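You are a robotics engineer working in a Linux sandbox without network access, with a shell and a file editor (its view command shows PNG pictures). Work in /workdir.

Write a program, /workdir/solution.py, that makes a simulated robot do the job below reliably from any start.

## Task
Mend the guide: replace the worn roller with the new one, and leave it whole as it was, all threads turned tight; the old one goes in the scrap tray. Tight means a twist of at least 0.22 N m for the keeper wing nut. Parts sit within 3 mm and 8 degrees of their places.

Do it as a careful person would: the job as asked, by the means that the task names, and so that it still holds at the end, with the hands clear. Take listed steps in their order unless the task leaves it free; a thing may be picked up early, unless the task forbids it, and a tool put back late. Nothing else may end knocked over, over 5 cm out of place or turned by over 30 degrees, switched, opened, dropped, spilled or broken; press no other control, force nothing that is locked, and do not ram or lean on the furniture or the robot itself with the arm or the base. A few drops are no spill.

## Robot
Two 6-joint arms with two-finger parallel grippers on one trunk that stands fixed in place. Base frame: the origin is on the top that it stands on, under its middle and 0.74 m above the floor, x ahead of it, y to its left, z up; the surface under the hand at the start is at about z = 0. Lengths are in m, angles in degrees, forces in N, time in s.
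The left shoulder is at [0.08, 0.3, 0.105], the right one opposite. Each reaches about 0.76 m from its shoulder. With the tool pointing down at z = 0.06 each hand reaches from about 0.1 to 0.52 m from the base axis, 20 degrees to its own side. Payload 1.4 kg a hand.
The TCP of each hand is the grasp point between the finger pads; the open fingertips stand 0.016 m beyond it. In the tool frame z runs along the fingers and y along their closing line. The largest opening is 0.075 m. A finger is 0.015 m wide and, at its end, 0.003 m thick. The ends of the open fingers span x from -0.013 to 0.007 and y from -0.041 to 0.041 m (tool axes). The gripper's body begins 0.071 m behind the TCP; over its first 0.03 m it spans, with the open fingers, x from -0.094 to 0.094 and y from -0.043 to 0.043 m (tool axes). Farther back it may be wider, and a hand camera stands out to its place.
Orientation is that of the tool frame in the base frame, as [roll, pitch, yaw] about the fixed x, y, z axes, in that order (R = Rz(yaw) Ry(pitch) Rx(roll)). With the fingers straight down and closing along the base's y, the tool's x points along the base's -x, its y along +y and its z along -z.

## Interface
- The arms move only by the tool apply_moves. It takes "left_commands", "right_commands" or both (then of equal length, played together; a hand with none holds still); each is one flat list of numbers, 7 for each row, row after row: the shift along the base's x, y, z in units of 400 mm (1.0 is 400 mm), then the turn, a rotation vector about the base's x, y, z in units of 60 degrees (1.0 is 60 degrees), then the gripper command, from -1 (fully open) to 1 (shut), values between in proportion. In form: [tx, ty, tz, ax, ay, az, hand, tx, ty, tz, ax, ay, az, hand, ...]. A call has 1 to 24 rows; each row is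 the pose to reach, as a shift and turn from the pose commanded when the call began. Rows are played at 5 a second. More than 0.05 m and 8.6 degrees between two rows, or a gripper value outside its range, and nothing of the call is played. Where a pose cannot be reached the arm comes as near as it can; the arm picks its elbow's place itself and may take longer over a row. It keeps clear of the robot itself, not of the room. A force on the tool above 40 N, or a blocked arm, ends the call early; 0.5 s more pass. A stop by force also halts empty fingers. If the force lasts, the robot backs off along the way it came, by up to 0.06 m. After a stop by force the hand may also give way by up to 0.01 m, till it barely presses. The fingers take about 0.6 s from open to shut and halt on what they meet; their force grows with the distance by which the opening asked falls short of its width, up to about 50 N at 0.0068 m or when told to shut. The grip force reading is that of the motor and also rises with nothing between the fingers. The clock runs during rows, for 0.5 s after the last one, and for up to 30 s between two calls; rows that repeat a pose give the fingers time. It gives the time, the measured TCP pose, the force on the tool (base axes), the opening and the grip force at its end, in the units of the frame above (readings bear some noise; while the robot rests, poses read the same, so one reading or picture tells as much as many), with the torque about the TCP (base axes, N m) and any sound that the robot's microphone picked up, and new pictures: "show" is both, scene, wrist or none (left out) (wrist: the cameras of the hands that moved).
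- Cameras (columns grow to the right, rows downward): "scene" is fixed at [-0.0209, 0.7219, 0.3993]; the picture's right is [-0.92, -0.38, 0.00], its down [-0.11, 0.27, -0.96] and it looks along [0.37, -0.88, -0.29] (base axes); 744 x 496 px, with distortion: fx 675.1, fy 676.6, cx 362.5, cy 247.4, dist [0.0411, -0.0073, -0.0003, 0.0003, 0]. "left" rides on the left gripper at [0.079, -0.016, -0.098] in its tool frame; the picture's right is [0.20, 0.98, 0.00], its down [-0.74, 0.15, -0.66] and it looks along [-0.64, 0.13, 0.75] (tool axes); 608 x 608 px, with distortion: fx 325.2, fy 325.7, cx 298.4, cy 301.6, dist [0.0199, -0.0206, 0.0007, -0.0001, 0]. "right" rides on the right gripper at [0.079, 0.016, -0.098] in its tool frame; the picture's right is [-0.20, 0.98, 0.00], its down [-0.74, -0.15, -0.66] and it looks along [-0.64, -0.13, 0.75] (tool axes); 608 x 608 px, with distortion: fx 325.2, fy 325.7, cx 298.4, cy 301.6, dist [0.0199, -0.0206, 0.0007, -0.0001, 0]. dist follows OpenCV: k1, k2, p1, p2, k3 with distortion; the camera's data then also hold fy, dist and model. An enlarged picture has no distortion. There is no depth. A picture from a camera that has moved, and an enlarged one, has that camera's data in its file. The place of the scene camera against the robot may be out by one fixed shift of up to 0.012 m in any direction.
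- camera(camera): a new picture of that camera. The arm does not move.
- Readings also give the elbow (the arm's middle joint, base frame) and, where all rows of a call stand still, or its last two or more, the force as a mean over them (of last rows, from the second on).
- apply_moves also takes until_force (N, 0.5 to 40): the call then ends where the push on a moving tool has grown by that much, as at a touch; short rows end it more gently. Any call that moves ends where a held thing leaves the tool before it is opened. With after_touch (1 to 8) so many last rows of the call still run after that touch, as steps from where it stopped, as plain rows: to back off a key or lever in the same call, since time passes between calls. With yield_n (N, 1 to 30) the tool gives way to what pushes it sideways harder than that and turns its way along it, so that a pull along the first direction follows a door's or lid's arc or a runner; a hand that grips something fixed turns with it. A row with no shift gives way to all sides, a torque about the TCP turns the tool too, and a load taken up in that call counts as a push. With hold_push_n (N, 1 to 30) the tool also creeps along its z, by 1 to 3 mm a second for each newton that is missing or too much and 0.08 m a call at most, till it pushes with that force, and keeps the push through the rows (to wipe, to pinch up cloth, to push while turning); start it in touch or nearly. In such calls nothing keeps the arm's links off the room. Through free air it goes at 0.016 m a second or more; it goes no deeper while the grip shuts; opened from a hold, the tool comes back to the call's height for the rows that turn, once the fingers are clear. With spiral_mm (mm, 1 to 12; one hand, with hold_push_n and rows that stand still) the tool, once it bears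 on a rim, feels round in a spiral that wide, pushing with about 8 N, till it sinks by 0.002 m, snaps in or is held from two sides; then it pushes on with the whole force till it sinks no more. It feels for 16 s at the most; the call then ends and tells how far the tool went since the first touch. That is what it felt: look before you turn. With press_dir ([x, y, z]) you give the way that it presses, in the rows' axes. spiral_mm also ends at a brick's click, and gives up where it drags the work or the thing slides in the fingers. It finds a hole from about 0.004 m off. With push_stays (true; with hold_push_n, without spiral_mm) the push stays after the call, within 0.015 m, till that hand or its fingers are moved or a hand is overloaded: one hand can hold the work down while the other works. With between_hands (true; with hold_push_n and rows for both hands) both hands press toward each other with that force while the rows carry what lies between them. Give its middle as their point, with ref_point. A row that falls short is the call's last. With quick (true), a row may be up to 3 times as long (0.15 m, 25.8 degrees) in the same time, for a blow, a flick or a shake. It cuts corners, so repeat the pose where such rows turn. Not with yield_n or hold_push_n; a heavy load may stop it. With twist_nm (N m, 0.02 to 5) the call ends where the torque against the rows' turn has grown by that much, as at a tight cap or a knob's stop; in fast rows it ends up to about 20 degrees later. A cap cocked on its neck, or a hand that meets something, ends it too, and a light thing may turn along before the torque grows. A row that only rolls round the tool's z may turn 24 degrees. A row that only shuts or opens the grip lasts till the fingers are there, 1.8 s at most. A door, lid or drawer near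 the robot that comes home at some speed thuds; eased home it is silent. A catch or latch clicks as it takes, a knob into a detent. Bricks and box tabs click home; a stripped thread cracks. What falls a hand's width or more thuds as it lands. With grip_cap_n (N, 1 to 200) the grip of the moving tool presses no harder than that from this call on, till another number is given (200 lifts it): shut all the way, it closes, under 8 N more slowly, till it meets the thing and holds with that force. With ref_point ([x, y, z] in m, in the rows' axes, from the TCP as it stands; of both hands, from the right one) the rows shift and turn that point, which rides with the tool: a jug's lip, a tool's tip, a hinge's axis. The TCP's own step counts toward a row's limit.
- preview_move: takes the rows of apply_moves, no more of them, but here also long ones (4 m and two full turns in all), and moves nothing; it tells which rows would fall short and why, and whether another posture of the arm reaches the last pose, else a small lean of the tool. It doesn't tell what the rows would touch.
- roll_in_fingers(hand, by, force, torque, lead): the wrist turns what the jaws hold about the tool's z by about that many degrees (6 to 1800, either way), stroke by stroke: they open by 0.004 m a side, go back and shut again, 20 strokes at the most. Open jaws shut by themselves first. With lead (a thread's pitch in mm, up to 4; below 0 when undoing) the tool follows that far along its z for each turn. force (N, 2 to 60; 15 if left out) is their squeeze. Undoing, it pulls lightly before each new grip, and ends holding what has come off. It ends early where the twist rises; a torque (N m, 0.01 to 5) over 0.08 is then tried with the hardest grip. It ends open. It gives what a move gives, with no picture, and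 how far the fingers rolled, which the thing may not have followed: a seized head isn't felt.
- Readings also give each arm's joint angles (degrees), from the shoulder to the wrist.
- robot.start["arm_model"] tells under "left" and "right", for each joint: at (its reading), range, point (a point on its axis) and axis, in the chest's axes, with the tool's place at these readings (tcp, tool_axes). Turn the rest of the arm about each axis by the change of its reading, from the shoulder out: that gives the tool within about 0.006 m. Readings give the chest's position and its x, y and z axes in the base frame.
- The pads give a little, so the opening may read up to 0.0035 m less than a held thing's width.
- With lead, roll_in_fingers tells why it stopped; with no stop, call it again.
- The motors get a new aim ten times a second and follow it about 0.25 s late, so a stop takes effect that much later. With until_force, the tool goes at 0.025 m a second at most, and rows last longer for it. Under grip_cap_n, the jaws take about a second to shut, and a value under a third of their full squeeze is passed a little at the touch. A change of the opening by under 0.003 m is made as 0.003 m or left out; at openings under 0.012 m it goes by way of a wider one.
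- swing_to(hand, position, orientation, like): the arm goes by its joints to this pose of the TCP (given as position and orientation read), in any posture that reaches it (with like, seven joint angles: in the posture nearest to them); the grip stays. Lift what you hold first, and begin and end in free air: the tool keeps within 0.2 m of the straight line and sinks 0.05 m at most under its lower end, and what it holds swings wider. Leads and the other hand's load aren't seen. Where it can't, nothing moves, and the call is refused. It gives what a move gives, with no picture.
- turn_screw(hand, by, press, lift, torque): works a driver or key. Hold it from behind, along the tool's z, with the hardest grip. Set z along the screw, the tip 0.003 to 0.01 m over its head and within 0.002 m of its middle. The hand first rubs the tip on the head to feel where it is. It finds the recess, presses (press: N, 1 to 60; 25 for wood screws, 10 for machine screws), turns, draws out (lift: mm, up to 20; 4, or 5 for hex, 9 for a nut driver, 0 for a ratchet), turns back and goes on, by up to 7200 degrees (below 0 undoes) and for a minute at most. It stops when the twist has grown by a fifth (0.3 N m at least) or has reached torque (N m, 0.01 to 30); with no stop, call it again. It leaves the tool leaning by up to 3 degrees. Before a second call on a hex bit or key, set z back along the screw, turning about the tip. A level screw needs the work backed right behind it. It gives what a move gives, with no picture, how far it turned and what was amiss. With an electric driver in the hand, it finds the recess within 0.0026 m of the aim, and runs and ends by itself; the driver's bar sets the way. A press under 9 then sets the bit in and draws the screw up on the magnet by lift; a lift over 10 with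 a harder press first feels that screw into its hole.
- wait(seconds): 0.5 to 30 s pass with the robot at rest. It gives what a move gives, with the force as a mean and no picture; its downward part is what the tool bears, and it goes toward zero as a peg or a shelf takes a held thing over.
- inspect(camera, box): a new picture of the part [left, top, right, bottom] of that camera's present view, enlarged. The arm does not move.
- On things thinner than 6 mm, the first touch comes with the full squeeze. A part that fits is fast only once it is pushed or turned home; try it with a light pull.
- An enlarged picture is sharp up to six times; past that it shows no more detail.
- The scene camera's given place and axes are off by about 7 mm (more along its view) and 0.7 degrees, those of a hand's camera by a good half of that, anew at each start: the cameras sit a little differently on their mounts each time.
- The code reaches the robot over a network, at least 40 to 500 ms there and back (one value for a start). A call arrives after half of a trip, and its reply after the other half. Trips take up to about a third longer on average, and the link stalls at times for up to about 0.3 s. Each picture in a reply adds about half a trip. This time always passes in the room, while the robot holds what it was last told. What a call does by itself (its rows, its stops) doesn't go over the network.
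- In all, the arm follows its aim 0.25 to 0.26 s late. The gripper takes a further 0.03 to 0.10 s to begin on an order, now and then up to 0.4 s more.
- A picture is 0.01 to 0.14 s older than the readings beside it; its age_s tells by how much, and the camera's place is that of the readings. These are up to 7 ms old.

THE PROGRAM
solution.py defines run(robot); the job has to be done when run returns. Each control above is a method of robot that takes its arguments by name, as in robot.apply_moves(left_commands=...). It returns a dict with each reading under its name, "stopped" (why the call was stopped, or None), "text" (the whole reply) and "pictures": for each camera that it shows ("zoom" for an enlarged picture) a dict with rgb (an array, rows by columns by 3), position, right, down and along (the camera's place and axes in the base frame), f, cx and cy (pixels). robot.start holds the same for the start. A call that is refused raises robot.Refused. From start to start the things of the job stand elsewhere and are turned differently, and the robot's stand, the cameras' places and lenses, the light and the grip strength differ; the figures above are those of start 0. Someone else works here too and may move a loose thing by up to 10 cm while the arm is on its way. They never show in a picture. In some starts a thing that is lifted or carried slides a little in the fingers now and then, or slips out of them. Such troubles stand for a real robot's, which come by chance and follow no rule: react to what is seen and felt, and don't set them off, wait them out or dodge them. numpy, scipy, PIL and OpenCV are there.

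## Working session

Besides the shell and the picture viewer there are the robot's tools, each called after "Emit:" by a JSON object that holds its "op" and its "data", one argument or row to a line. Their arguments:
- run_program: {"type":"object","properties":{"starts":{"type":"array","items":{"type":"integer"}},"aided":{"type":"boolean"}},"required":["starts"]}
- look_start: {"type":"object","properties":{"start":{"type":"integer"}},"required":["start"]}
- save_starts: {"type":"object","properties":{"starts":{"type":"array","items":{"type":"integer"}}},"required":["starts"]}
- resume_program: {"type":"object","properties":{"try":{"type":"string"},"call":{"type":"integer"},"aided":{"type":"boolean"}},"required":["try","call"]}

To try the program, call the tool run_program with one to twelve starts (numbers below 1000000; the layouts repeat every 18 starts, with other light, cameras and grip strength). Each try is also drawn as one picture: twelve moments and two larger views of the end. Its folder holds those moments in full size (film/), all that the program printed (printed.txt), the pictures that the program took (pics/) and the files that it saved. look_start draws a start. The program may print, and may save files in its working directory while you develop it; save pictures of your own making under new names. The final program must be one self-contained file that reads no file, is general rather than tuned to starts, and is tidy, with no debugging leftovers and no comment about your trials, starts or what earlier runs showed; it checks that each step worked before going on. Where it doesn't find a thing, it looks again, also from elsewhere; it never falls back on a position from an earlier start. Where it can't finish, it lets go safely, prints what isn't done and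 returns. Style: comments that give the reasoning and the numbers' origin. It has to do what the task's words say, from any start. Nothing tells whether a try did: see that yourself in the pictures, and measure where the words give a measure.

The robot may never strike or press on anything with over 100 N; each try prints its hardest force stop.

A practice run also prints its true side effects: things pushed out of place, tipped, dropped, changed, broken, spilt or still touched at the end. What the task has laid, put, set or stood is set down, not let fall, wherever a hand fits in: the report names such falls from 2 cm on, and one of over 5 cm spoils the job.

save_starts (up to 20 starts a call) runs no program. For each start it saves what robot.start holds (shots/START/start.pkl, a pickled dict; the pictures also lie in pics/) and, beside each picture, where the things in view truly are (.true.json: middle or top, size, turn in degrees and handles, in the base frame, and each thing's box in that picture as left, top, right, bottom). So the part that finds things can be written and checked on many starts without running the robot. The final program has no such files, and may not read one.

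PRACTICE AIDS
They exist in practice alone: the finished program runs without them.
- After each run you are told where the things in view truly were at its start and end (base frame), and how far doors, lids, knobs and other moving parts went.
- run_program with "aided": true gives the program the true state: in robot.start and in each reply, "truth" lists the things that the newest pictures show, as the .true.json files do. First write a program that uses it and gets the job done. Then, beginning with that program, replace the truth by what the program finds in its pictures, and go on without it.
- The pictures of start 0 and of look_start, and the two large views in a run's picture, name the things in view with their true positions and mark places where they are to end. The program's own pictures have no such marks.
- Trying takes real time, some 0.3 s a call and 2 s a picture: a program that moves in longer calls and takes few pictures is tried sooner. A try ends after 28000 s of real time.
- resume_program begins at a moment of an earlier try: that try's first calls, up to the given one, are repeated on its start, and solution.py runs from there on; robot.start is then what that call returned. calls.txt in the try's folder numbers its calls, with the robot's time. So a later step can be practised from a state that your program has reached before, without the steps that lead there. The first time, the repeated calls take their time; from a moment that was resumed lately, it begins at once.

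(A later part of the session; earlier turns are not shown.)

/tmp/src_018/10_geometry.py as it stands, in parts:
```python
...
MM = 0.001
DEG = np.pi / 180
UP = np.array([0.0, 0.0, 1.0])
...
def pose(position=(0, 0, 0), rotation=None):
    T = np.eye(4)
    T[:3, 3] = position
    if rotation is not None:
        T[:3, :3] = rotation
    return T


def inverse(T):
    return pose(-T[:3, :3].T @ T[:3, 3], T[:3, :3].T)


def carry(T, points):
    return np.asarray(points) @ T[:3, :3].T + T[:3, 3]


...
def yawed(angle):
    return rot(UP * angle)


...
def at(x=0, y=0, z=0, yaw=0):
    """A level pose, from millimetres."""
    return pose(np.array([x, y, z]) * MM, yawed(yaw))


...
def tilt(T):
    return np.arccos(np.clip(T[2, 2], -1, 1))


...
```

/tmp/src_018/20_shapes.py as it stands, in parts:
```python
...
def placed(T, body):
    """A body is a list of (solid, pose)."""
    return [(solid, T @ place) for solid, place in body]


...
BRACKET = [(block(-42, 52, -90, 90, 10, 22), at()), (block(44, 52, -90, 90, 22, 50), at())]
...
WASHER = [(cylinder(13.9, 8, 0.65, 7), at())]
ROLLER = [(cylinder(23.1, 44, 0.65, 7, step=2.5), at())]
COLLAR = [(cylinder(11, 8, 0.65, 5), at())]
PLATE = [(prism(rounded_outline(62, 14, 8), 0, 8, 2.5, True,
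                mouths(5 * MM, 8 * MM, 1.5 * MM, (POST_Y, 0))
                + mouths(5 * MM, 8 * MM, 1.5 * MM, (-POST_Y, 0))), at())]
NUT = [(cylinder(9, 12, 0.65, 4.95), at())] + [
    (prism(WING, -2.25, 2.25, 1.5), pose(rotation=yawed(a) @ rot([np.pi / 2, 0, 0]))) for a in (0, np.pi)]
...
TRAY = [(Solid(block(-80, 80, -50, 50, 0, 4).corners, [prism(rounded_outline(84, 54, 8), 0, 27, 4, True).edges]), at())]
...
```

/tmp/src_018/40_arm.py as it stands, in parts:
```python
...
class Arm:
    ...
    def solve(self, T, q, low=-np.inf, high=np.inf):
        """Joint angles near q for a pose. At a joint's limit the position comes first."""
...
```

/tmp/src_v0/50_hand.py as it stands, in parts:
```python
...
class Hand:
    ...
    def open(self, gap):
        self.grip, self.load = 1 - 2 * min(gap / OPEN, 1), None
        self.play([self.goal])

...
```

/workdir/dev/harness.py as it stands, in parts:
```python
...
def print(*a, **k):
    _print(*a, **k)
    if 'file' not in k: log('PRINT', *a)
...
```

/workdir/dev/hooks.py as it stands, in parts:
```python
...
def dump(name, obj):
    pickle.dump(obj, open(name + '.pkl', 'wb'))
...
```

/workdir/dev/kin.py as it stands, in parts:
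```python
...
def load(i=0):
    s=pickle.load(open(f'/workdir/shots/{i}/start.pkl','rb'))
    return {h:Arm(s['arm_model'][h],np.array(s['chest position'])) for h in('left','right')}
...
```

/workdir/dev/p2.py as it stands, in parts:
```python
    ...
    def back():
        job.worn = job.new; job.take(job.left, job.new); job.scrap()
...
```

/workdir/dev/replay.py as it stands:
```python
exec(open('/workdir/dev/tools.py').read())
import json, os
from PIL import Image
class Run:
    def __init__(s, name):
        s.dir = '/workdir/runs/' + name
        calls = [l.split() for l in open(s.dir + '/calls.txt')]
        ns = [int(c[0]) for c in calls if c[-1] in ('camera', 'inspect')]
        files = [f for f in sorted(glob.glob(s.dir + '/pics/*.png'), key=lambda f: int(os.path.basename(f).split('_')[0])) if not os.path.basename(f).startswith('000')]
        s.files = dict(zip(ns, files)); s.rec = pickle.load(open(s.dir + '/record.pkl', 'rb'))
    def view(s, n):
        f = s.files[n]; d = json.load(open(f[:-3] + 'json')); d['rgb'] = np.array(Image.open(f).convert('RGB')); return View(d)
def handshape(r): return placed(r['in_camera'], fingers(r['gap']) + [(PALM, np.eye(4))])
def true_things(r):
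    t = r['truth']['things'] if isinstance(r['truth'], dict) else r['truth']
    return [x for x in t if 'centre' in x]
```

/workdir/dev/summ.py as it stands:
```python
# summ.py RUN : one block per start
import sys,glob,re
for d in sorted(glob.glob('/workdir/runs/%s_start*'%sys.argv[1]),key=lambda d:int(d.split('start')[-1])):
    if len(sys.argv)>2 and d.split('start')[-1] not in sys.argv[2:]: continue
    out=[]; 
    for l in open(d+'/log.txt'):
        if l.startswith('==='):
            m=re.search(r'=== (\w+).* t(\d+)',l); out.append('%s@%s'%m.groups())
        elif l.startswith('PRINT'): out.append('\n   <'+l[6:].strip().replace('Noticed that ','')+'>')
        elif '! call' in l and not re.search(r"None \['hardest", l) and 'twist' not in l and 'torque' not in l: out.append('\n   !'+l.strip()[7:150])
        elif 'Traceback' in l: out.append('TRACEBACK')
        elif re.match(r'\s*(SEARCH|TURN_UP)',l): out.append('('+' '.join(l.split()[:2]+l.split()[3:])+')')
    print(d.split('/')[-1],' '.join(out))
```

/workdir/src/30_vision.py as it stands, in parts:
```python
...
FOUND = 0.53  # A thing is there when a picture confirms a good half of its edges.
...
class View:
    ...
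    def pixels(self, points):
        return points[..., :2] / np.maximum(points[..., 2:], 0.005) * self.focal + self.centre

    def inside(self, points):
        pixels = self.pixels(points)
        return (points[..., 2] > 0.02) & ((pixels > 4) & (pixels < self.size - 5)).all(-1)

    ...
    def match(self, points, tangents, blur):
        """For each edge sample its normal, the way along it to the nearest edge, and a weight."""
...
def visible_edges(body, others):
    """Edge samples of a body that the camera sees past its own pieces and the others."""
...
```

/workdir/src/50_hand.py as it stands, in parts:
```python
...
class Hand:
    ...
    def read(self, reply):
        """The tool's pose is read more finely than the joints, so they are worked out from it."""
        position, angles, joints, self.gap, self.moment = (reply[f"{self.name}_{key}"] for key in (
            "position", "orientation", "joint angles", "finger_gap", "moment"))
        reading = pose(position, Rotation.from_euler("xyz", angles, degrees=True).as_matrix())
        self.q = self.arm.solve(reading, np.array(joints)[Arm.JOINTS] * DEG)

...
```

```bash
cd /workdir; cp -r src /tmp/src_pre21; grep -v "so far" runs/018_start35/log.txt | awk '/=== 8 /{f=1} f' | cut -c1-210 | head -75; cat dev/tools.py; cat dev/hooks.py | head -60
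```

```text
=== 8 put on the new roller #306 t877 real 1852
TAKE #306 t877 left new roller
  PICK #306 t877 left new roller
    WITHDRAW #306 t877
      settle tip [-35.1 -368.7 165.5] miss [0.4 -0.5 0.2 | 0.0 -0.0 -0.2] #307 t 882 F [0.1, 1.1, 0.8] M [0.01, 0.03, 0.03] gap 59.9 gf 0 sag [-0.1 -0.  -0.1  0.1  0.1  0.1]
    settle tip [-186.4 -186.7 65.3] miss [-1.1 1.0 -2.9 | 0.3 0.0 0.1] #309 t 891 F [-0.7, 1.0, -0.7] M [0.0, 0.02, 0.03] gap 67.8 gf 0 sag [-0.1 -0.1 -0.3  0.1 -0.1 -0.1]
    settle tip [-184.6 -189.3 68.8] miss [0.7 -1.6 0.5 | -0.2 -0.0 -0.2] #310 t 895 F [0.6, 0.9, -0.5] M [0.0, 0.04, -0.07] gap 67.8 gf 0 sag [-0.1 -0.1 -0.4  0.1 -0.1 -0.2]
    fit roller #311 0.72 v1.0 moved [-3.7 -5.1 6.0 | -0.7 -0.7 -1.6] (-180.3 -192.5 13.3 yaw -74.2 tilt 21.2) true mid [-187.0 -188.0 29.0] yaw -63 tilt 21 err [-1.2 -4.3 4.8]
    slide tip [-192.0 -192.7 37.3] miss [-2.7 -0.4 0.7 | -0.1 1.0 -0.3] #312 t 899 F [-0.5, -1.0, 0.8] M [0.02, 0.05, 0.0] gap 67.8 gf 1
    pick tip [-191.3 -192.7 37.2] miss [-2.0 -0.4 0.6 | 0.3 0.4 -0.4] #313 t 902 F [-0.7, -1.9, 1.1] M [0.03, 0.01, 0.0] gap 67.8 gf 0
    pick tip [-191.6 -193.5 35.7] miss [-2.3 -1.2 -1.0 | 0.2 0.5 -0.5] #314 t 906 F [-0.2, -1.2, -0.3] M [0.06, 0.03, 0.01] gap 67.8 gf 0
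    pick rows 0 yaw -72.6 lag [-9.1 -3.0 -1.0 | -0.0 1.3 -1.3] #315 t 908 F [-2.0, -1.2, 0.2] M [0.02, 0.03, -0.04] gap 46.9 gf 50 
    LIFT #315 t908 left new roller
THREAD_ON #315 t908 left (0.0 44.0 30.0 yaw -29.8 tilt 0.0)
  settle tip [1.8 44.2 150.0] miss [1.4 0.4 0.9 | 0.1 -0.1 -0.0] #317 t 917 F [0.5, -0.9, -1.1] M [-0.03, -0.03, -0.02] gap 46.5 gf 48 sag [-0.1 -0.1 -0.3  0.2 -0.1 -0.1]
  fit guide #319 0.67 v0.2 moved [0.1 -0.6 0.5 | 0.2 0.2 -0.1]
  fit roller #319 0.30 v0.8 moved [0.5 0.4 6.0 | -2.7 12.4 0.0] (1.9 45.6 128.4 yaw -30.4 tilt 12.6) true mid [3.0 39.0 143.0] yaw -34 tilt 70 err [3.6 7.6 6.8]
  fit roller #319 0.30 v0.9 moved [-10.6 4.7 13.0 | 8.9 22.7 0.0] (-9.1 50.0 135.3 yaw -30.5 tilt 24.4) true mid [3.0 39.0 143.0] yaw -34 tilt 70 err [-3.7 7.6 12.4]
  settle tip [0.0 45.1 145.9] miss [-0.4 1.3 1.8 | 0.0 -0.4 0.0] #320 t 923 F [-0.5, -0.4, -0.8] M [0.02, 0.0, 0.01] gap 46.5 gf 48 sag [-0.1 -0.2 -0.2  0.1 -0.1 -0.1]
  settle tip [0.8 43.9 145.4] miss [0.4 0.1 1.3 | 0.0 -0.3 0.2] #321 t 926 F [0.5, 0.7, -0.8] M [0.0, 0.04, -0.03] gap 46.5 gf 48 sag [-0.1 -0.1 -0.3  0.2 -0.1 -0.1]
  settle tip [0.5 45.2 145.3] miss [0.1 1.3 1.3 | 0.1 -0.6 0.2] #322 t 930 F [-1.4, 0.4, -1.4] M [-0.01, -0.04, -0.01] gap 46.5 gf 48 sag [-0.1 -0.  -0.3  0.2 -0.2 -0.1]
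  settle tip [-0.3 44.0 145.7] miss [-0.7 0.1 1.6 | 0.2 -0.3 -0.1] #323 t 934 F [-0.9, 0.6, -1.0] M [0.01, -0.02, -0.04] gap 46.5 gf 48 sag [-0.1  0.1 -0.4  0.3 -0.3 -0.1]
  PASS_LEDGE #323 t934 left (-3.2 46.4 155.3 yaw 150.2 tilt 157.9) (-3.2 46.4 150.3 yaw 150.2 tilt 157.9)
    slide tip [-0.5 44.0 145.1] miss [-0.9 0.2 10.1 | -0.3 -1.1 -0.0] #324 t 936 F [-0.5, 1.2, 3.7] M [0.07, 0.06, -0.02] gap 46.5 gf 47
    pass_ledge tip [0.6 44.1 144.7] miss [0.3 0.3 9.6 | -0.7 -1.2 -0.0] #325 t 942 F [-1.9, 1.0, 2.6] M [0.02, 0.05, 0.0] gap 46.5 gf 48
  -> False
  slide tip [-0.1 43.2 148.6] miss [-0.5 -0.6 -0.5 | 0.0 0.0 0.0] #326 t 945 F [-1.6, 0.4, -1.6] M [0.02, -0.02, 0.01] gap 46.5 gf 48
  settle tip [-0.1 43.1 147.7] miss [-0.5 -0.7 -1.4 | 0.0 0.3 -0.0] #327 t 948 F [-0.1, -0.1, -1.0] M [0.01, 0.0, 0.03] gap 46.5 gf 48 sag [-0.1  0.1 -0.4  0.3 -0.4 -0.1]
  fit guide #329 0.66 v0.3 moved [0.7 0.7 0.1 | 0.2 0.2 0.1]
  fit roller #329 0.29 v0.8 moved [2.1 0.2 7.3 | -3.2 9.6 0.0] (1.2 43.2 128.0 yaw -30.4 tilt 10.4) true mid [0.0 37.0 141.0] yaw -35 tilt 70 err [5.0 7.4 8.7]
  fit roller #329 0.30 v0.9 moved [-6.4 -7.9 0.1 | -1.0 31.3 0.0] (-7.4 35.1 120.8 yaw -34.2 tilt 31.6) true mid [0.0 37.0 141.0] yaw -35 tilt 70 err [4.2 -1.5 -1.5]
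  settle tip [-0.9 43.6 146.3] miss [-1.3 -0.2 2.2 | -0.0 0.0 0.1] #330 t 955 F [-0.8, 0.7, -1.4] M [0.01, 0.01, 0.0] gap 46.5 gf 48 sag [-0.1  0.1 -0.4  0.3 -0.3 -0.1]
  settle tip [0.8 43.2 145.2] miss [0.4 -0.6 1.2 | -0.0 -0.2 -0.2] #331 t 958 F [-1.3, 0.8, -0.3] M [0.02, -0.04, -0.01] gap 46.5 gf 47 sag [-0.2  0.1 -0.4  0.2 -0.3 -0.2]
  settle tip [1.5 42.4 145.2] miss [1.1 -1.4 1.1 | -0.1 -0.3 -0.1] #332 t 962 F [0.9, -0.1, 0.6] M [0.04, 0.0, -0.01] gap 46.5 gf 48 sag [-0.2  0.1 -0.3  0.2 -0.4 -0.1]
  settle tip [2.0 44.2 144.9] miss [1.7 0.3 0.8 | -0.1 -0.4 0.1] #333 t 966 F [-0.6, 0.6, 0.2] M [0.0, 0.02, -0.02] gap 46.5 gf 48 sag [-0.2  0.1 -0.3  0.2 -0.4 -0.1]
  PASS_LEDGE #333 t966 left (-3.2 46.4 155.3 yaw 150.2 tilt 157.9) (-3.2 46.4 150.3 yaw 150.2 tilt 157.9)
    slide tip [1.4 43.6 144.6] miss [1.0 -0.2 9.5 | -0.6 -1.2 -0.0] #334 t 968 F [0.0, 1.2, 2.7] M [0.06, 0.03, -0.01] gap 46.5 gf 47
    pass_ledge tip [1.9 44.5 144.4] miss [1.6 0.7 9.3 | -0.8 -1.4 0.2] #335 t 974 F [-1.2, -0.5, 1.6] M [0.03, 0.02, 0.03] gap 46.5 gf 48
  -> False
  slide tip [0.1 43.8 146.8] miss [-0.3 -0.1 -2.3 | -0.1 0.3 0.0] #336 t 977 F [-1.4, 1.1, -2.3] M [0.02, 0.0, 0.0] gap 46.5 gf 48
  settle tip [-0.4 44.9 147.8] miss [-0.8 1.1 -1.3 | 0.2 0.6 -0.0] #337 t 980 F [1.0, 0.2, -0.1] M [0.01, 0.01, 0.01] gap 46.5 gf 48 sag [-0.2  0.2 -0.3  0.2 -0.4 -0.1]
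  fit guide #339 0.66 v0.2 moved [-0.1 -0.3 0.1 | 0.1 0.1 -0.0]
  fit roller #339 0.25 v0.8 moved [2.3 0.4 6.6 | -2.0 10.1 0.0] (1.5 46.2 127.1 yaw -30.3 tilt 10.8) true mid [1.0 40.0 141.0] yaw -34 tilt 70 err [4.6 6.9 7.7]
  fit roller #339 0.36 v1.0 moved [-3.9 -9.0 -1.1 | -1.0 30.3 0.0] (-4.7 36.8 119.4 yaw -33.8 tilt 30.9) true mid [1.0 40.0 141.0] yaw -34 tilt 70 err [5.6 -2.9 -2.7]
  settle tip [0.3 45.0 145.2] miss [-0.1 1.2 1.2 | 0.0 -0.1 0.2] #340 t 986 F [0.0, 0.8, -1.3] M [0.02, 0.01, 0.0] gap 46.5 gf 48 sag [-0.2  0.1 -0.2  0.2 -0.4 -0.1]
  settle tip [0.8 43.6 145.2] miss [0.4 -0.2 1.1 | 0.1 0.0 -0.0] #341 t 990 F [0.0, 0.4, -0.5] M [0.03, 0.0, -0.04] gap 46.5 gf 48 sag [-0.1  0.1 -0.2  0.1 -0.4 -0.1]
  settle tip [0.1 43.9 145.4] miss [-0.3 0.1 1.3 | 0.0 -0.2 0.0] #342 t 993 F [-0.3, 0.3, -0.8] M [0.02, -0.02, 0.0] gap 46.5 gf 48 sag [-0.1  0.1 -0.1  0.  -0.4 -0.1]
  settle tip [0.4 44.0 145.4] miss [-0.0 0.2 1.4 | -0.0 0.1 -0.0] #343 t 997 F [-0.4, 0.1, -0.7] M [0.05, -0.01, 0.01] gap 46.5 gf 47 sag [-0.2  0.1 -0.1  0.  -0.4 -0.1]
  PASS_LEDGE #343 t997 left (-3.2 46.4 155.3 yaw 150.2 tilt 157.9) (-3.2 46.4 150.3 yaw 150.2 tilt 157.9)
    slide tip [-0.0 44.4 144.8] miss [-0.4 0.5 9.7 | -0.7 -1.3 0.1] #344 t 1000 F [-1.7, 0.7, 2.6] M [0.01, -0.04, 0.01] gap 46.5 gf 48
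    pass_ledge tip [0.1 43.9 144.5] miss [-0.3 0.0 9.4 | -1.1 -1.4 -0.2] #345 t 1005 F [-0.4, -0.5, 1.9] M [-0.01, 0.05, 0.02] gap 46.5 gf 47
  -> False
  slide tip [1.3 44.6 148.0] miss [0.9 0.8 -1.1 | -0.2 0.1 0.1] #346 t 1008 F [1.0, -0.4, -0.7] M [0.04, -0.03, 0.01] gap 46.5 gf 47
  settle tip [-0.6 45.3 145.8] miss [-1.0 1.5 -3.3 | 0.1 0.4 0.0] #347 t 1012 F [0.6, 0.9, -1.1] M [-0.03, -0.02, -0.02] gap 46.5 gf 47 sag [-0.2  0.1 -0.  -0.1 -0.4 -0.1]
  settle tip [0.2 43.5 148.3] miss [-0.2 -0.3 -0.8 | -0.1 0.3 -0.0] #348 t 1016 F [2.1, -0.2, 0.1] M [0.0, -0.01, -0.01] gap 46.5 gf 47 sag [-0.1  0.1 -0.2  0.  -0.4 -0.1]
  fit guide #350 0.66 v0.3 moved [-0.2 -0.4 -0.2 | 0.1 0.1 -0.0]
  fit roller #350 0.27 v0.8 moved [2.0 0.7 7.5 | -1.8 9.1 0.0] (1.8 45.1 128.6 yaw -30.2 tilt 9.6) true mid [1.0 39.0 142.0] yaw -34 tilt 71 err [4.4 6.8 8.3]
  fit roller #350 0.35 v1.0 moved [-5.1 -7.7 -0.3 | -0.6 30.1 -0.0] (-5.4 36.6 120.9 yaw -33.6 tilt 30.4) true mid [1.0 39.0 142.0] yaw -34 tilt 71 err [4.7 -2.1 -2.2]
  settle tip [0.4 44.7 145.3] miss [0.0 0.9 1.2 | -0.1 -0.2 -0.2] #351 t 1022 F [-0.4, -0.5, -0.1] M [0.02, 0.0, -0.04] gap 46.5 gf 48 sag [-0.1  0.1 -0.1 -0.  -0.3 -0.1]
  settle tip [1.6 43.6 144.8] miss [1.2 -0.2 0.7 | 0.0 -0.3 0.1] #352 t 1025 F [-0.3, -0.4, 0.5] M [0.03, 0.02, 0.02] gap 46.5 gf 47 sag [-0.1  0.1 -0.2 -0.  -0.3 -0. ]
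  settle tip [1.1 44.5 144.8] miss [0.7 0.7 0.7 | 0.0 -0.4 0.1] #353 t 1029 F [-2.0, 0.7, -3.1] M [0.03, -0.03, -0.01] gap 46.5 gf 47 sag [-0.1  0.1 -0.1 -0.  -0.3 -0. ]
  settle tip [2.0 44.9 144.7] miss [1.6 1.1 0.6 | -0.1 -0.4 -0.0] #354 t 1032 F [-0.9, 0.3, -0.8] M [0.05, -0.04, -0.03] gap 46.5 gf 47 sag [-0.1  0.2 -0.2  0.  -0.4 -0. ]
  PASS_LEDGE #354 t1032 left (-3.2 46.4 155.3 yaw 150.2 tilt 157.9) (-3.2 46.4 150.3 yaw 150.2 tilt 157.9)
    slide tip [1.6 44.1 144.2] miss [1.3 0.3 9.1 | -0.6 -1.2 0.1] #355 t 1035 F [-0.9, 1.9, 1.1] M [0.04, 0.04, -0.02] gap 46.5 gf 47
    pass_ledge tip [1.7 43.5 144.2] miss [1.3 -0.3 9.2 | -0.5 -1.4 -0.1] #356 t 1041 F [-1.3, 1.0, 1.3] M [0.05, 0.02, -0.02] gap 46.5 gf 48
  -> False
  slide tip [-0.9 43.7 147.8] miss [-1.3 -0.1 -1.2 | 0.0 0.2 0.1] #357 t 1044 F [-1.0, 1.4, -2.1] M [0.0, -0.05, -0.04] gap 46.5 gf 47
  settle tip [-0.0 42.2 148.1] miss [-0.4 -1.6 -1.0 | 0.1 0.7 -0.0] #358 t 1047 F [1.5, -0.7, 0.2] M [0.03, 0.02, 0.02] gap 46.5 gf 47 sag [-0.   0.2 -0.2  0.1 -0.4  0. ]
  fit guide #360 0.66 v0.3 moved [0.0 0.1 -0.0 | 0.1 0.1 0.0]
  fit roller #360 0.21 v0.8 moved [4.8 -0.8 6.3 | -7.9 -2.6 0.0] (3.9 41.8 126.9 yaw -29.5 tilt 8.1) true mid [1.0 37.0 141.0] yaw -34 tilt 71 err [2.2 7.8 7.7]
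  fit roller #360 0.33 v1.0 moved [-5.7 -7.3 0.0 | -0.4 30.2 0.0] (-6.6 35.3 120.6 yaw -33.8 tilt 30.9) true mid [1.0 37.0 141.0] yaw -34 tilt 71 err [3.7 -1.6 -1.5]
  settle tip [-0.0 43.5 145.7] miss [-0.4 -0.4 1.6 | -0.1 -0.3 0.0] #361 t 1054 F [0.9, 0.5, -0.1] M [0.04, 0.0, 0.03] gap 46.5 gf 48 sag [-0.1  0.1 -0.  -0.  -0.4 -0. ]
  settle tip [1.0 43.5 145.4] miss [0.7 -0.4 1.3 | -0.0 -0.1 -0.1] #362 t 1057 F [0.0, -0.5, 1.1] M [0.0, 0.05, 0.0] gap 46.5 gf 47 sag [-0.1  0.1 -0.1  0.  -0.4 -0. ]
  settle tip [0.9 43.6 145.4] miss [0.5 -0.2 1.3 | -0.1 -0.5 0.0] #363 t 1061 F [0.4, 0.1, 0.7] M [0.06, -0.02, 0.02] gap 46.5 gf 47 sag [-0.1  0.1  0.  -0.  -0.4 -0. ]
  settle tip [1.1 44.4 145.2] miss [0.7 0.5 1.1 | -0.1 -0.6 0.2] #364 t 1064 F [0.1, 0.2, -0.1] M [0.01, 0.01, 0.03] gap 46.5 gf 48 sag [-0.1  0.2 -0.   0.1 -0.4 -0. ]
import sys,glob,pickle
for f in sorted(glob.glob('/workdir/src/*.py')): exec(compile(open(f).read(),f,'exec'))
np.set_printoptions(precision=2,suppress=True,linewidth=170)
def draw(view,body,others=(),im=None,col=(0,255,0),k=1):
    P,T=visible_edges(body,others); P=P[view.inside(P)]
    if im is None: im=cv2.resize(view.rgb[:,:,::-1],None,fx=k,fy=k,interpolation=cv2.INTER_CUBIC)
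    for u in view.pixels(P): cv2.circle(im,tuple(int(round(x*16)) for x in (u+.5)*k-.5),10,col,-1,cv2.LINE_AA,4)
    return im
def campose(pic): return pose(pic['position'],Rotation.from_matrix(np.c_[pic['right'],pic['down'],pic['along']]).as_matrix())
def tile(ims,cols):
    ims=list(ims)
    while len(ims)%cols: ims.append(np.zeros_like(ims[0]))
    return np.vstack([np.hstack(ims[i:i+cols]) for i in range(0,len(ims),cols)])


# ---- dev only
import pickle, time
LOG = open('log.txt', 'w'); TIMES = open('times.txt', 'w')
np.set_printoptions(precision=1, suppress=True, linewidth=200)
def log(*a):
    print(*a, file=LOG, flush=True)
def dump(name, obj):
    pickle.dump(obj, open(name + '.pkl', 'wb'))
def tw(v):
    return '[%s | %s]' % (' '.join('%.1f' % x for x in v[:3] / MM), ' '.join('%.1f' % x for x in v[3:] / DEG))
def ps(T):
    return '(%s yaw %.1f tilt %.1f)' % (' '.join('%.1f' % x for x in T[:3, 3] / MM), heading(T) / DEG, tilt(T) / DEG)
class Spy:
    def __init__(s, robot):
        s.r = robot; s.Refused = robot.Refused; s.start = robot.start; s.last = robot.start; s.n = 0; s.truth = robot.start.get('truth')
        s.moved = robot.start
    def __getattr__(s, k):
        f = getattr(s.r, k)
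        def g(**kw):
            t0 = time.time(); r = f(**kw); s.n += 1; s.last = r
            print(s.n, k, '%.1f %.2f' % (t0 % 10000, time.time() - t0), r.get('clock'), file=TIMES, flush=True)
            if r.get('truth'): s.truth = r['truth']
            if 'clock' in r: s.moved = r
            extra = [l for l in r['text'].split('\n') if l.strip() and not l.startswith(('left_', 'right_', 'clock', 'chest')) and 'joints allow' not in l and 'so far' not in l and k not in ('camera', 'inspect')]
            if extra or r['stopped']: log('   ! call', s.n, r['stopped'], extra)
            return r
        return g
    def things(s, name):
        t = s.truth['things'] if isinstance(s.truth, dict) else s.truth
        return [x for x in t if x['name'] == name]
    def feel(s, h='left'):
        r = s.moved
        return '#%d t %.0f F %s M %s gap %.1f gf %.0f' % (s.n, r['clock'], r[h + '_force'], r[h + '_moment'], r[h + '_finger_gap'] * 1e3, r[h + '_finger_force'])
def overlay(name, view, bodies, others=()):
    im = np.ascontiguousarray(view.rgb[:, :, ::-1])
    for body, col in zip(bodies, [(0, 255, 0), (255, 0, 255), (255, 255, 0), (0, 0, 255)]):
        P, T = visible_edges(body, others); P = P[view.inside(P)]
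        for u in view.pixels(P): cv2.circle(im, tuple(int(round(x * 16)) for x in u), 8, col, -1, cv2.LINE_AA, 4)
    cv2.imwrite(name + '.jpg', im)
```

```bash
cd /workdir; nproc
cat > dev/e1.py <<'E'
# offline: per-fit measures with truth labels -> /tmp/e1.pkl
exec(open('/workdir/dev/replay.py').read())
import multiprocessing as mp
cv2.setNumThreads(1)
BODY={'nut':NUT,'collar':COLLAR,'plate':PLATE,'washer':WASHER,'roller':ROLLER,'tray':TRAY}
BODIES=[NUT,NUT,COLLAR,COLLAR,PLATE,WASHER,WASHER,WASHER,WASHER,ROLLER,ROLLER,ROLLER,TRAY]
HT={'nut':11,'roller':22,'tray':14}
def others_of(r,body):
    c=[(i,p) for i,p in enumerate(r['parts']) if BODIES[i] is body]
    lost=[i for i,p in c if p[2] and not (i==11 and False)]
    near=min(c,key=lambda ip: 1e9 if ip[1][0] is None else np.linalg.norm(ip[1][0][:3,3]-r['guess'][:3,3]))
    me=near[0] if near[1][0] is not None and np.linalg.norm(near[1][0][:3,3]-r['guess'][:3,3])<.003 else -1
    return BRACKET+[x for i,p in enumerate(r['parts']) if not p[2] and i!=me for x in placed(p[0],BODIES[i])]
def one(name):
    R=Run(name); out=[]; O=None; vs={}
    for k,r in enumerate(R.rec):
        if not r['truth']: continue
        t=true_things(r); b=[x for x in t if x['name']=='guide bracket']
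        if b: O=inverse(pose([*b[0]['centre'][:2],0],yawed((b[0]['yaw']+90)*DEG))@at(-5))
        if r['name']=='guide' or O is None or r['n'] not in R.files: continue
        if r['score']*min(1,r['seen']/.6)<.4: keep=False
        body=BODY[r['name']]; mid=carry(r['place'],UP*HT.get(r['name'],4)*MM)
        c=[x for x in t if r['name'] in x['name']]
        err,terr=1,0
        if c:
            x=min(c,key=lambda x:np.linalg.norm(carry(O,x['centre'])-mid)); err=np.linalg.norm(carry(O,x['centre'])-mid)
            a,b_=tilt(r['place'])/DEG,x['tilt']
            terr=abs(a-b_) if body is NUT else abs(min(a,180-a)-min(b_,180-b_))
        if r['n'] not in vs: vs={r['n']:R.view(r['n'])}
        v=vs[r['n']]; back=inverse(r['camera'])
        P,T=visible_edges(placed(back@r['place'],body),handshape(r)+placed(back,others_of(r,body)))
        i=v.inside(P); P,T=P[i],T[i]
        if len(P)<10: continue
        n,off,w=v.match(P,T,1)
        A=n.T@(n*w[:,None]); B=n.T@n
        worst=np.linalg.eigvals(np.linalg.solve(B+1e-6*np.eye(2),A)).real.min()
        ang=np.arctan2(n[:,1],n[:,0])
        out.append(dict(run=name,k=k,n=r['n'],name=r['name'],score=r['score'],seen=r['seen'],s2=w.mean(),worst=worst,err=err,terr=terr,zoom=v.focal[0]>340,count=len(P),ang=ang.astype('f2'),w=w.astype('f2'),px=v.pixels(P).astype('f2'),doubt=r['doubt'],tilt=tilt(r['place'])/DEG,pos=r['place'][:3,3],hand=r['hand']))
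    return out
if __name__=='__main__':
    names=[os.path.basename(d) for d in sorted(glob.glob('/workdir/runs/01[5678]_start*')) if os.path.exists(d+'/record.pkl')]
    with mp.Pool(os.cpu_count()) as p: res=sum(p.map(one,names,1),[])
    pickle.dump(res,open('/tmp/e1.pkl','wb')); print(len(res))
E
time OMP_NUM_THREADS=1 python3 dev/e1.py
```

```text
2
6063
real	1m4.964s
user	1m37.440s
sys	0m5.478s
```

```bash
cd /workdir; cat > /tmp/a1.py <<'E'
import pickle,numpy as np
R=pickle.load(open('/tmp/e1.pkl','rb'))
np.set_printoptions(precision=2,suppress=True,linewidth=170)
for r in R:
    r['merit']=r['score']*min(1,r['seen']/.6)
    r['tp']=r['err']<(.012 if r['name'] in('tray','plate','roller') else .008) and r['terr']<20
    r['fp']=r['err']>.02
    # sector measure
    a=r['ang'].astype(float); w=r['w'].astype(float)
    ds=np.arange(0,np.pi,np.pi/12); K=np.cos(a[None]-ds[:,None])**8
    r['sect']=((K@w+1*w.mean())/(K.sum(1)+1)).min()
for name in 'nut collar plate washer roller tray'.split():
  for z in (False,True):
    S=[r for r in R if r['name']==name and r['zoom']==z and r['merit']>.53]
    tp=[r for r in S if r['tp']]; fp=[r for r in S if r['fp']]
    q=lambda L,k,p: np.percentile([r[k] for r in L],p) if L else ''
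    print(name,'zoom' if z else 'wide','TP',len(tp),'worst',q(tp,'worst',[0,1,5,25,50]),'sect',q(tp,'sect',[0,1,5,25,50]),'| FP',len(fp),'worst',q(fp,'worst',[50,75,90,100]),'sect',q(fp,'sect',[50,75,90,100]), '| other',len(S)-len(tp)-len(fp))
E
python3 /tmp/a1.py
```

```text
nut wide TP 56 worst [0.5  0.52 0.54 0.62 0.65] sect [0.44 0.47 0.51 0.59 0.63] | FP 92 worst [0.5  0.54 0.58 0.7 ] sect [0.47 0.5  0.55 0.69] | other 31
nut zoom TP 2049 worst [0.49 0.66 0.69 0.74 0.78] sect [0.43 0.63 0.66 0.72 0.75] | FP 0 worst  sect  | other 0
collar wide TP 115 worst [0.42 0.59 0.61 0.66 0.69] sect [0.39 0.54 0.57 0.62 0.66] | FP 70 worst [0.53 0.58 0.63 0.91] sect [0.5  0.55 0.64 0.91] | other 7
collar zoom TP 224 worst [0.53 0.55 0.58 0.62 0.66] sect [0.44 0.48 0.52 0.59 0.63] | FP 0 worst  sect  | other 0
plate wide TP 48 worst [0.59 0.59 0.6  0.64 0.7 ] sect [0.57 0.57 0.59 0.62 0.68] | FP 8 worst [0.37 0.45 0.54 0.73] sect [0.33 0.45 0.61 0.74] | other 0
plate zoom TP 95 worst [0.43 0.44 0.47 0.52 0.57] sect [0.33 0.35 0.39 0.44 0.48] | FP 2 worst [0.34 0.38 0.41 0.42] sect [0.65 0.66 0.67 0.67] | other 0
washer wide TP 51 worst [0.59 0.61 0.64 0.68 0.71] sect [0.56 0.56 0.6  0.64 0.66] | FP 234 worst [0.5  0.56 0.66 0.98] sect [0.44 0.54 0.66 0.99] | other 18
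washer zoom TP 100 worst [0.57 0.58 0.6  0.65 0.68] sect [0.55 0.55 0.57 0.62 0.65] | FP 27 worst [0.03 0.05 0.15 0.48] sect [0.08 0.1  0.19 0.49] | other 0
roller wide TP 197 worst [0.44 0.52 0.56 0.66 0.76] sect [0.41 0.45 0.5  0.63 0.72] | FP 158 worst [0.44 0.51 0.57 0.71] sect [0.42 0.48 0.54 0.67] | other 20
roller zoom TP 347 worst [0.44 0.5  0.55 0.64 0.68] sect [0.36 0.47 0.52 0.61 0.65] | FP 2 worst [0.19 0.27 0.32 0.35] sect [0.22 0.29 0.33 0.36] | other 0
tray wide TP 114 worst [0.74 0.74 0.79 0.86 0.9 ] sect [0.61 0.65 0.69 0.81 0.87] | FP 23 worst [0.53 0.59 0.65 0.68] sect [0.48 0.55 0.61 0.65] | other 2
tray zoom TP 71 worst [0.6  0.63 0.7  0.78 0.82] sect [0.44 0.47 0.59 0.72 0.77] | FP 0 worst  sect  | other 0
```

```bash
cd /workdir; cat >> /tmp/a1.py <<'E'
print()
import collections
G=collections.defaultdict(list)
for r in R:
    if not r['zoom']: G[r['run'],r['n'],r['name']].append(r)
vis=lambda r:min(1,r['seen']/.6)
defs={'merit':lambda r:r['merit'],'min+.15':lambda r:min(r['score'],r['worst']+.15)*vis(r),'min+.1':lambda r:min(r['score'],r['worst']+.1)*vis(r),'mean':lambda r:(r['score']+r['worst'])/2*vis(r),'worst':lambda r:r['worst']*vis(r)}
for k,f in defs.items():
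    ranks=collections.Counter()
    for key,L in G.items():
        if len(L)<4 or not any(r['tp'] for r in L): continue
        L=sorted(L,key=f,reverse=True); i=[r['tp'] for r in L].index(True); ranks[min(i,5)]+=1
        if i>=3 and k=='mean': print('   ',key,i,[round(f(r),2) for r in L[:6]], round(f(L[i]),2))
    print(k,sorted(ranks.items()))
for r in R:
    if r['zoom'] and r['merit']>.53 and (r['fp'] and r['worst']>.25 or r['tp'] and r['worst']<.47): print(r['run'],r['n'],r['name'],'TP' if r['tp'] else 'FP','%.2f %.2f seen %.1f tilt %.0f'%(r['score'],r['worst'],r['seen'],r['tilt']),r['pos']*1000)
print('zoom TP-pose fits below FOUND')
for r in R:
    if r['zoom'] and r['merit']<=.56 and r['tp']: print(r['run'],r['n'],r['name'],'%.2f %.2f seen %.1f tilt %.0f err %.1f %.0f'%(r['score'],r['worst'],r['seen'],r['tilt'],r['err']*1e3,r['terr']),r['pos']*1000, r['hand'])
E
python3 /tmp/a1.py | tail -n +13 | cut -c1-170 | head -90
```

```text
merit [(0, 142), (1, 9), (2, 2), (4, 1), (5, 12)]
min+.15 [(0, 143), (1, 8), (2, 2), (3, 2), (4, 3), (5, 8)]
min+.1 [(0, 144), (1, 7), (2, 2), (3, 3), (4, 2), (5, 8)]
    ('015_start17', 337, 'roller') 8 [np.float64(0.58), np.float64(0.57), np.float64(0.5), np.float64(0.49), np.float64(0.47), np.float64(0.46)] 0.15
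    ('015_start17', 340, 'roller') 6 [np.float64(0.7), np.float64(0.67), np.float64(0.57), np.float64(0.55), np.float64(0.53), np.float64(0.53)] 0.46
    ('015_start17', 352, 'roller') 7 [np.float64(0.47), np.float64(0.46), np.float64(0.44), np.float64(0.44), np.float64(0.43), np.float64(0.42)] 0.38
    ('015_start17', 374, 'roller') 4 [np.float64(0.67), np.float64(0.6), np.float64(0.58), np.float64(0.49), np.float64(0.47), np.float64(0.46)] 0.47
    ('015_start3', 241, 'roller') 8 [np.float64(0.42), np.float64(0.41), np.float64(0.41), np.float64(0.39), np.float64(0.38), np.float64(0.35)] 0.23
    ('015_start9', 245, 'roller') 3 [np.float64(0.5), np.float64(0.44), np.float64(0.44), np.float64(0.39), np.float64(0.39), np.float64(0.37)] 0.39
    ('018_start31', 264, 'washer') 5 [np.float64(0.76), np.float64(0.68), np.float64(0.55), np.float64(0.55), np.float64(0.52), np.float64(0.5)] 0.5
    ('018_start31', 275, 'washer') 11 [np.float64(0.62), np.float64(0.61), np.float64(0.55), np.float64(0.54), np.float64(0.54), np.float64(0.5)] 0.29
    ('018_start31', 281, 'washer') 6 [np.float64(0.59), np.float64(0.59), np.float64(0.55), np.float64(0.54), np.float64(0.49), np.float64(0.46)] 0.45
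    ('018_start31', 345, 'washer') 11 [np.float64(0.62), np.float64(0.6), np.float64(0.6), np.float64(0.58), np.float64(0.57), np.float64(0.52)] 0.3
    ('018_start31', 371, 'washer') 11 [np.float64(0.77), np.float64(0.61), np.float64(0.54), np.float64(0.53), np.float64(0.49), np.float64(0.45)] 0.3
    ('018_start31', 483, 'washer') 9 [np.float64(0.66), np.float64(0.62), np.float64(0.59), np.float64(0.51), np.float64(0.5), np.float64(0.49)] 0.45
    ('018_start31', 538, 'washer') 4 [np.float64(0.65), np.float64(0.64), np.float64(0.55), np.float64(0.53), np.float64(0.48), np.float64(0.45)] 0.48
mean [(0, 143), (1, 7), (2, 3), (3, 1), (4, 2), (5, 10)]
worst [(0, 142), (1, 8), (2, 3), (3, 3), (4, 3), (5, 7)]
015_start1 307 roller FP 0.58 0.35 seen 0.6 tilt 84 [ 157.31 -200.72   37.64]
015_start11 345 plate TP 0.63 0.45 seen 1.0 tilt 2 [-74.8  343.81  11.13]
015_start12 228 plate TP 0.56 0.45 seen 0.8 tilt 1 [-46.86 327.45  24.04]
015_start12 340 plate TP 0.63 0.43 seen 1.0 tilt 2 [-43.72 330.6   11.61]
015_start14 318 plate TP 0.64 0.46 seen 1.0 tilt 1 [-43.65 331.03   9.62]
015_start3 211 plate TP 0.61 0.44 seen 1.0 tilt 2 [-77.41 313.72  12.83]
016_start3 119 roller TP 0.60 0.44 seen 1.0 tilt 2 [-61.53 188.56  12.14]
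018_start31 211 plate FP 0.62 0.26 seen 1.0 tilt 34 [100.88 -39.95  31.25]
018_start31 217 plate FP 0.59 0.42 seen 1.0 tilt 44 [113.55 -40.95  38.71]
018_start31 501 washer FP 0.54 0.48 seen 1.0 tilt 28 [-87.27 567.84  11.41]
zoom TP-pose fits below FOUND
015_start11 84 nut 0.30 0.25 seen 0.9 tilt 4 err 2.2 0 [-17.55 193.67  27.68] left
015_start12 228 plate 0.56 0.45 seen 0.8 tilt 1 err 1.4 0 [-46.86 327.45  24.04] left
015_start14 467 nut 0.46 0.39 seen 1.0 tilt 0 err 3.0 0 [  2.3  -42.4  101.04] left
015_start17 235 nut 0.37 0.25 seen 0.9 tilt 4 err 3.1 0 [-77.02 239.72  26.51] left
015_start17 372 roller 0.39 0.38 seen 1.0 tilt 14 err 9.5 7 [-190.49 -176.04    2.83] right
015_start9 81 nut 0.37 0.32 seen 0.9 tilt 1 err 3.5 1 [-16.06 194.31  26.29] left
016_start0 74 roller 0.54 0.56 seen 1.0 tilt 90 err 1.8 0 [-19.33 186.93  33.69] left
018_start19 200 nut 0.29 0.26 seen 0.9 tilt 11 err 3.8 2 [-62.18 254.61  25.24] left
018_start21 209 plate 0.56 0.48 seen 1.0 tilt 1 err 4.2 0 [-77.3  313.84  23.43] left
018_start26 292 roller 0.56 0.49 seen 1.0 tilt 2 err 2.7 2 [-130.14 -110.48    9.92] right
018_start30 88 nut 0.33 0.30 seen 0.9 tilt 4 err 1.0 0 [-18.35 194.65  27.24] left
018_start31 161 nut 0.34 0.27 seen 0.9 tilt 1 err 2.4 1 [-61.03 253.58  26.11] left
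018_start31 569 roller 0.56 0.52 seen 1.0 tilt 2 err 1.5 2 [-129.24 -186.06   11.44] left
```

```bash
cd /workdir; for r in 014 015 018; do python3 dev/summ.py $r 2>/dev/null | grep -v "^   !" | tr -d '\n' | sed 's/0[01][0-9]_start/\n&/g' | sed -E 's/[0-9]+@[0-9]+ //g; s/ +/ /g' | cut -c1-330; done; echo; ls runs/018_start18 | grep -v jpg | head -40; tail -30 runs/018_start18/calls.txt | head -3
```

```text
014_start0 (SEARCH #11 new roller) (SEARCH #22 scrap tray) (SEARCH #85 scrap tray) (SEARCH #113 scrap tray) <Trying again: the scrap tray does not stay in its place.> <Trying again: the fingers missed the new roller.> <Trying again: the fingers missed the new roller.> <Trying again: the fingers missed the new roller.> <Not done 
014_start1 (SEARCH #11 new roller) (SEARCH #34 scrap tray) <Trying again: the new roller slipped out of the fingers.> (SEARCH #161 new roller) <Trying again: there is no way to take hold of the new roller.> <Trying again: there is no way to take hold of the new roller.> <Trying again: there is no way to take hold of the new roll
014_start2 (SEARCH #11 new roller) (SEARCH #22 scrap tray) (SEARCH #108 scrap tray) (SEARCH #142 scrap tray) <Trying again: the scrap tray does not stay in its place.> (SEARCH #206 scrap tray) (SEARCH #252 scrap tray) (SEARCH #292 new roller) <Trying again: the new roller is nowhere to be seen.> (SEARCH #343 new roller) (SEARCH 
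014_start3 (SEARCH #11 new roller) (SEARCH #35 scrap tray) (SEARCH #99 scrap tray) (SEARCH #131 scrap tray) <Trying again: the scrap tray does not stay in its place.> (SEARCH #176 scrap tray) (SEARCH #201 new roller) <Trying again: the fingers missed the new roller.> <Trying again: the fingers missed the new roller.> (SEARCH #26
014_start6 (SEARCH #11 new roller) (SEARCH #22 scrap tray) (SEARCH #86 scrap tray) (SEARCH #114 scrap tray) (SEARCH #120 new roller) <Trying again: the scrap tray does not stay in its place.> <Trying again: the fingers missed the new roller.> <Trying again: the fingers missed the new roller.> <Trying again: the fingers missed th
014_start7 (SEARCH #11 new roller) (SEARCH #22 scrap tray) (SEARCH #85 scrap tray) (SEARCH #111 scrap tray) <Trying again: the scrap tray does not stay in its place.> (SEARCH #156 scrap tray) (SEARCH #170 new roller) (SEARCH #192 scrap tray) end@600
014_start8 (SEARCH #11 new roller) (SEARCH #23 scrap tray) end@215
014_start9 (SEARCH #11 new roller) (SEARCH #22 scrap tray) (SEARCH #85 scrap tray) (SEARCH #129 scrap tray) <Trying again: the scrap tray does not stay in its place.> (SEARCH #170 new roller) <Trying again: there is no way to take hold of the new roller.> <Trying again: there is no way to take hold of the new roller.> <Trying ag
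014_start10 (SEARCH #11 new roller) (SEARCH #23 scrap tray) end@251
014_start12 (SEARCH #11 new roller) (SEARCH #23 scrap tray) (SEARCH #88 scrap tray) (SEARCH #116 scrap tray) <Trying again: the scrap tray does not stay in its place.> (SEARCH #166 scrap tray) <Trying again: the fingers missed the new roller.> 
014_start14 (SEARCH #11 new roller) (SEARCH #23 scrap tray) (SEARCH #86 scrap tray) (SEARCH #114 scrap tray) <Trying again: the scrap tray does not stay in its place.> <Trying again: the new roller slipped out of the fingers.> (SEARCH #167 new roller) <Trying again: the fingers missed the new roller.> <Trying again: the fingers 
014_start17 (SEARCH #11 new roller) (SEARCH #32 scrap tray) (SEARCH #39 new roller) (SEARCH #100 scrap tray) (SEARCH #121 scrap tray) <Trying again: the scrap tray does not stay in its place.> (SEARCH #173 scrap tray) <Trying again: the fingers missed the new roller.> <Trying again: the fingers missed the new roller.> <Trying ag

015_start0 (SEARCH #236 new roller) (SEARCH #246 scrap tray) (SEARCH #295 washer) <the arm met something on its way.> end@1402
015_start1 <the collar slipped out of the fingers.> (SEARCH #242 collar) (SEARCH #295 new roller) (SEARCH #307 scrap tray) <there is no way to take hold of the new roller.> (SEARCH #331 new roller) <the collar slipped out of the fingers.> (SEARCH #429 collar) <there is no way to take hold of the collar.> (SEARCH #445 collar) <th
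015_start2 (SEARCH #267 new roller) (SEARCH #277 scrap tray) end@1646
015_start3 (SEARCH #227 new roller) (SEARCH #246 scrap tray) <the collar slipped out of the fingers.> (SEARCH #385 collar) end@1548
015_start4 (SEARCH #241 new roller) (SEARCH #252 scrap tray) end@1569
015_start8 (SEARCH #231 new roller) (SEARCH #242 scrap tray) end@1440
015_start9 (SEARCH #232 new roller) <the arm met something on its way.> (SEARCH #259 new roller) (SEARCH #263 scrap tray) <the washer slipped out of the fingers.> (SEARCH #321 washer) end@1490
015_start11 (SEARCH #252 new roller) (SEARCH #262 scrap tray) <the collar slipped out of the fingers.> (SEARCH #397 collar) end@1702
015_start12 (SEARCH #250 new roller) (SEARCH #261 scrap tray) end@1498
015_start13 (SEARCH #232 new roller) (SEARCH #236 scrap tray) end@1312
015_start14 (SEARCH #236 new roller) (SEARCH #247 scrap tray) <the wing nut slipped out of the fingers.> (SEARCH #481 wing nut) end@1391
015_start17 <the wing nut slipped out of the fingers.> (SEARCH #122 wing nut) <the keeper plate slipped out of the fingers.> (SEARCH #282 keeper plate) (SEARCH #322 new roller) <the new roller is nowhere to be seen.> (SEARCH #362 new roller) (SEARCH #375 scrap tray) (SEARCH #416 new roller) end@2026

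018_start18 <a wing nut does not come off.> <a wing nut does not come off.> <a wing nut does not come off.> <a wing nut does not come off.> 
018_start19 (SEARCH #269 scrap tray) (SEARCH #282 new roller) end@1778
018_start20 (SEARCH #273 scrap tray) (SEARCH #286 new roller) end@1912
018_start21 (SEARCH #232 scrap tray) (SEARCH #246 new roller) end@1553
018_start26 (SEARCH #235 scrap tray) (SEARCH #249 new roller) <the worn roller slipped out of the fingers.> (SEARCH #284 worn roller) (SEARCH #337 washer) end@1518
018_start27 (SEARCH #242 scrap tray) (SEARCH #255 new roller) (SEARCH #400 wing nut) end@1487
018_start28 (SEARCH #239 scrap tray) (SEARCH #253 new roller) end@1443
018_start29 (SEARCH #243 scrap tray) (SEARCH #257 new roller) end@1680
018_start30 (SEARCH #248 scrap tray) (SEARCH #262 new roller) (SEARCH #308 new roller) end@1726
018_start31 <the keeper plate slipped out of the fingers.> (SEARCH #208 keeper plate) (SEARCH #221 washer) (SEARCH #229 washer) (SEARCH #242 washer) (SEARCH #253 washer) (SEARCH #273 washer) (SEARCH #299 washer) (SEARCH #317 washer) (SEARCH #333 washer) (SEARCH #343 washer) <the washer cannot be got hold of.> (SEARCH #363 washer
018_start32 (SEARCH #243 scrap tray) (SEARCH #257 new roller) (SEARCH #308 washer) end@1482
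018_start35 (SEARCH #248 scrap tray) (SEARCH #262 new roller) <the new roller does not go on.> <the new roller does not go on.> <the new roller does not go on.> <the new roller does not go on.> <the new roller does not go on.> <the new roller does not go on.> <Not done 8 put on the new roller>

calls.txt
ck01.pkl
ck02.pkl
ck03.pkl
ck04.pkl
ck05.pkl
ck06.pkl
ck07.pkl
ck08.pkl
ck09.pkl
ck10.pkl
ck11.pkl
ck12.pkl
ck13.pkl
ck14.pkl
ck15.pkl
ck16.pkl
ck17.pkl
ck18.pkl
film
film.png
log.txt
pics
printed.txt
record.pkl
solution.py
times.txt
1443 3301.1 s camera
1444 3301.2 s inspect
1445 3303.8 s apply_moves
```

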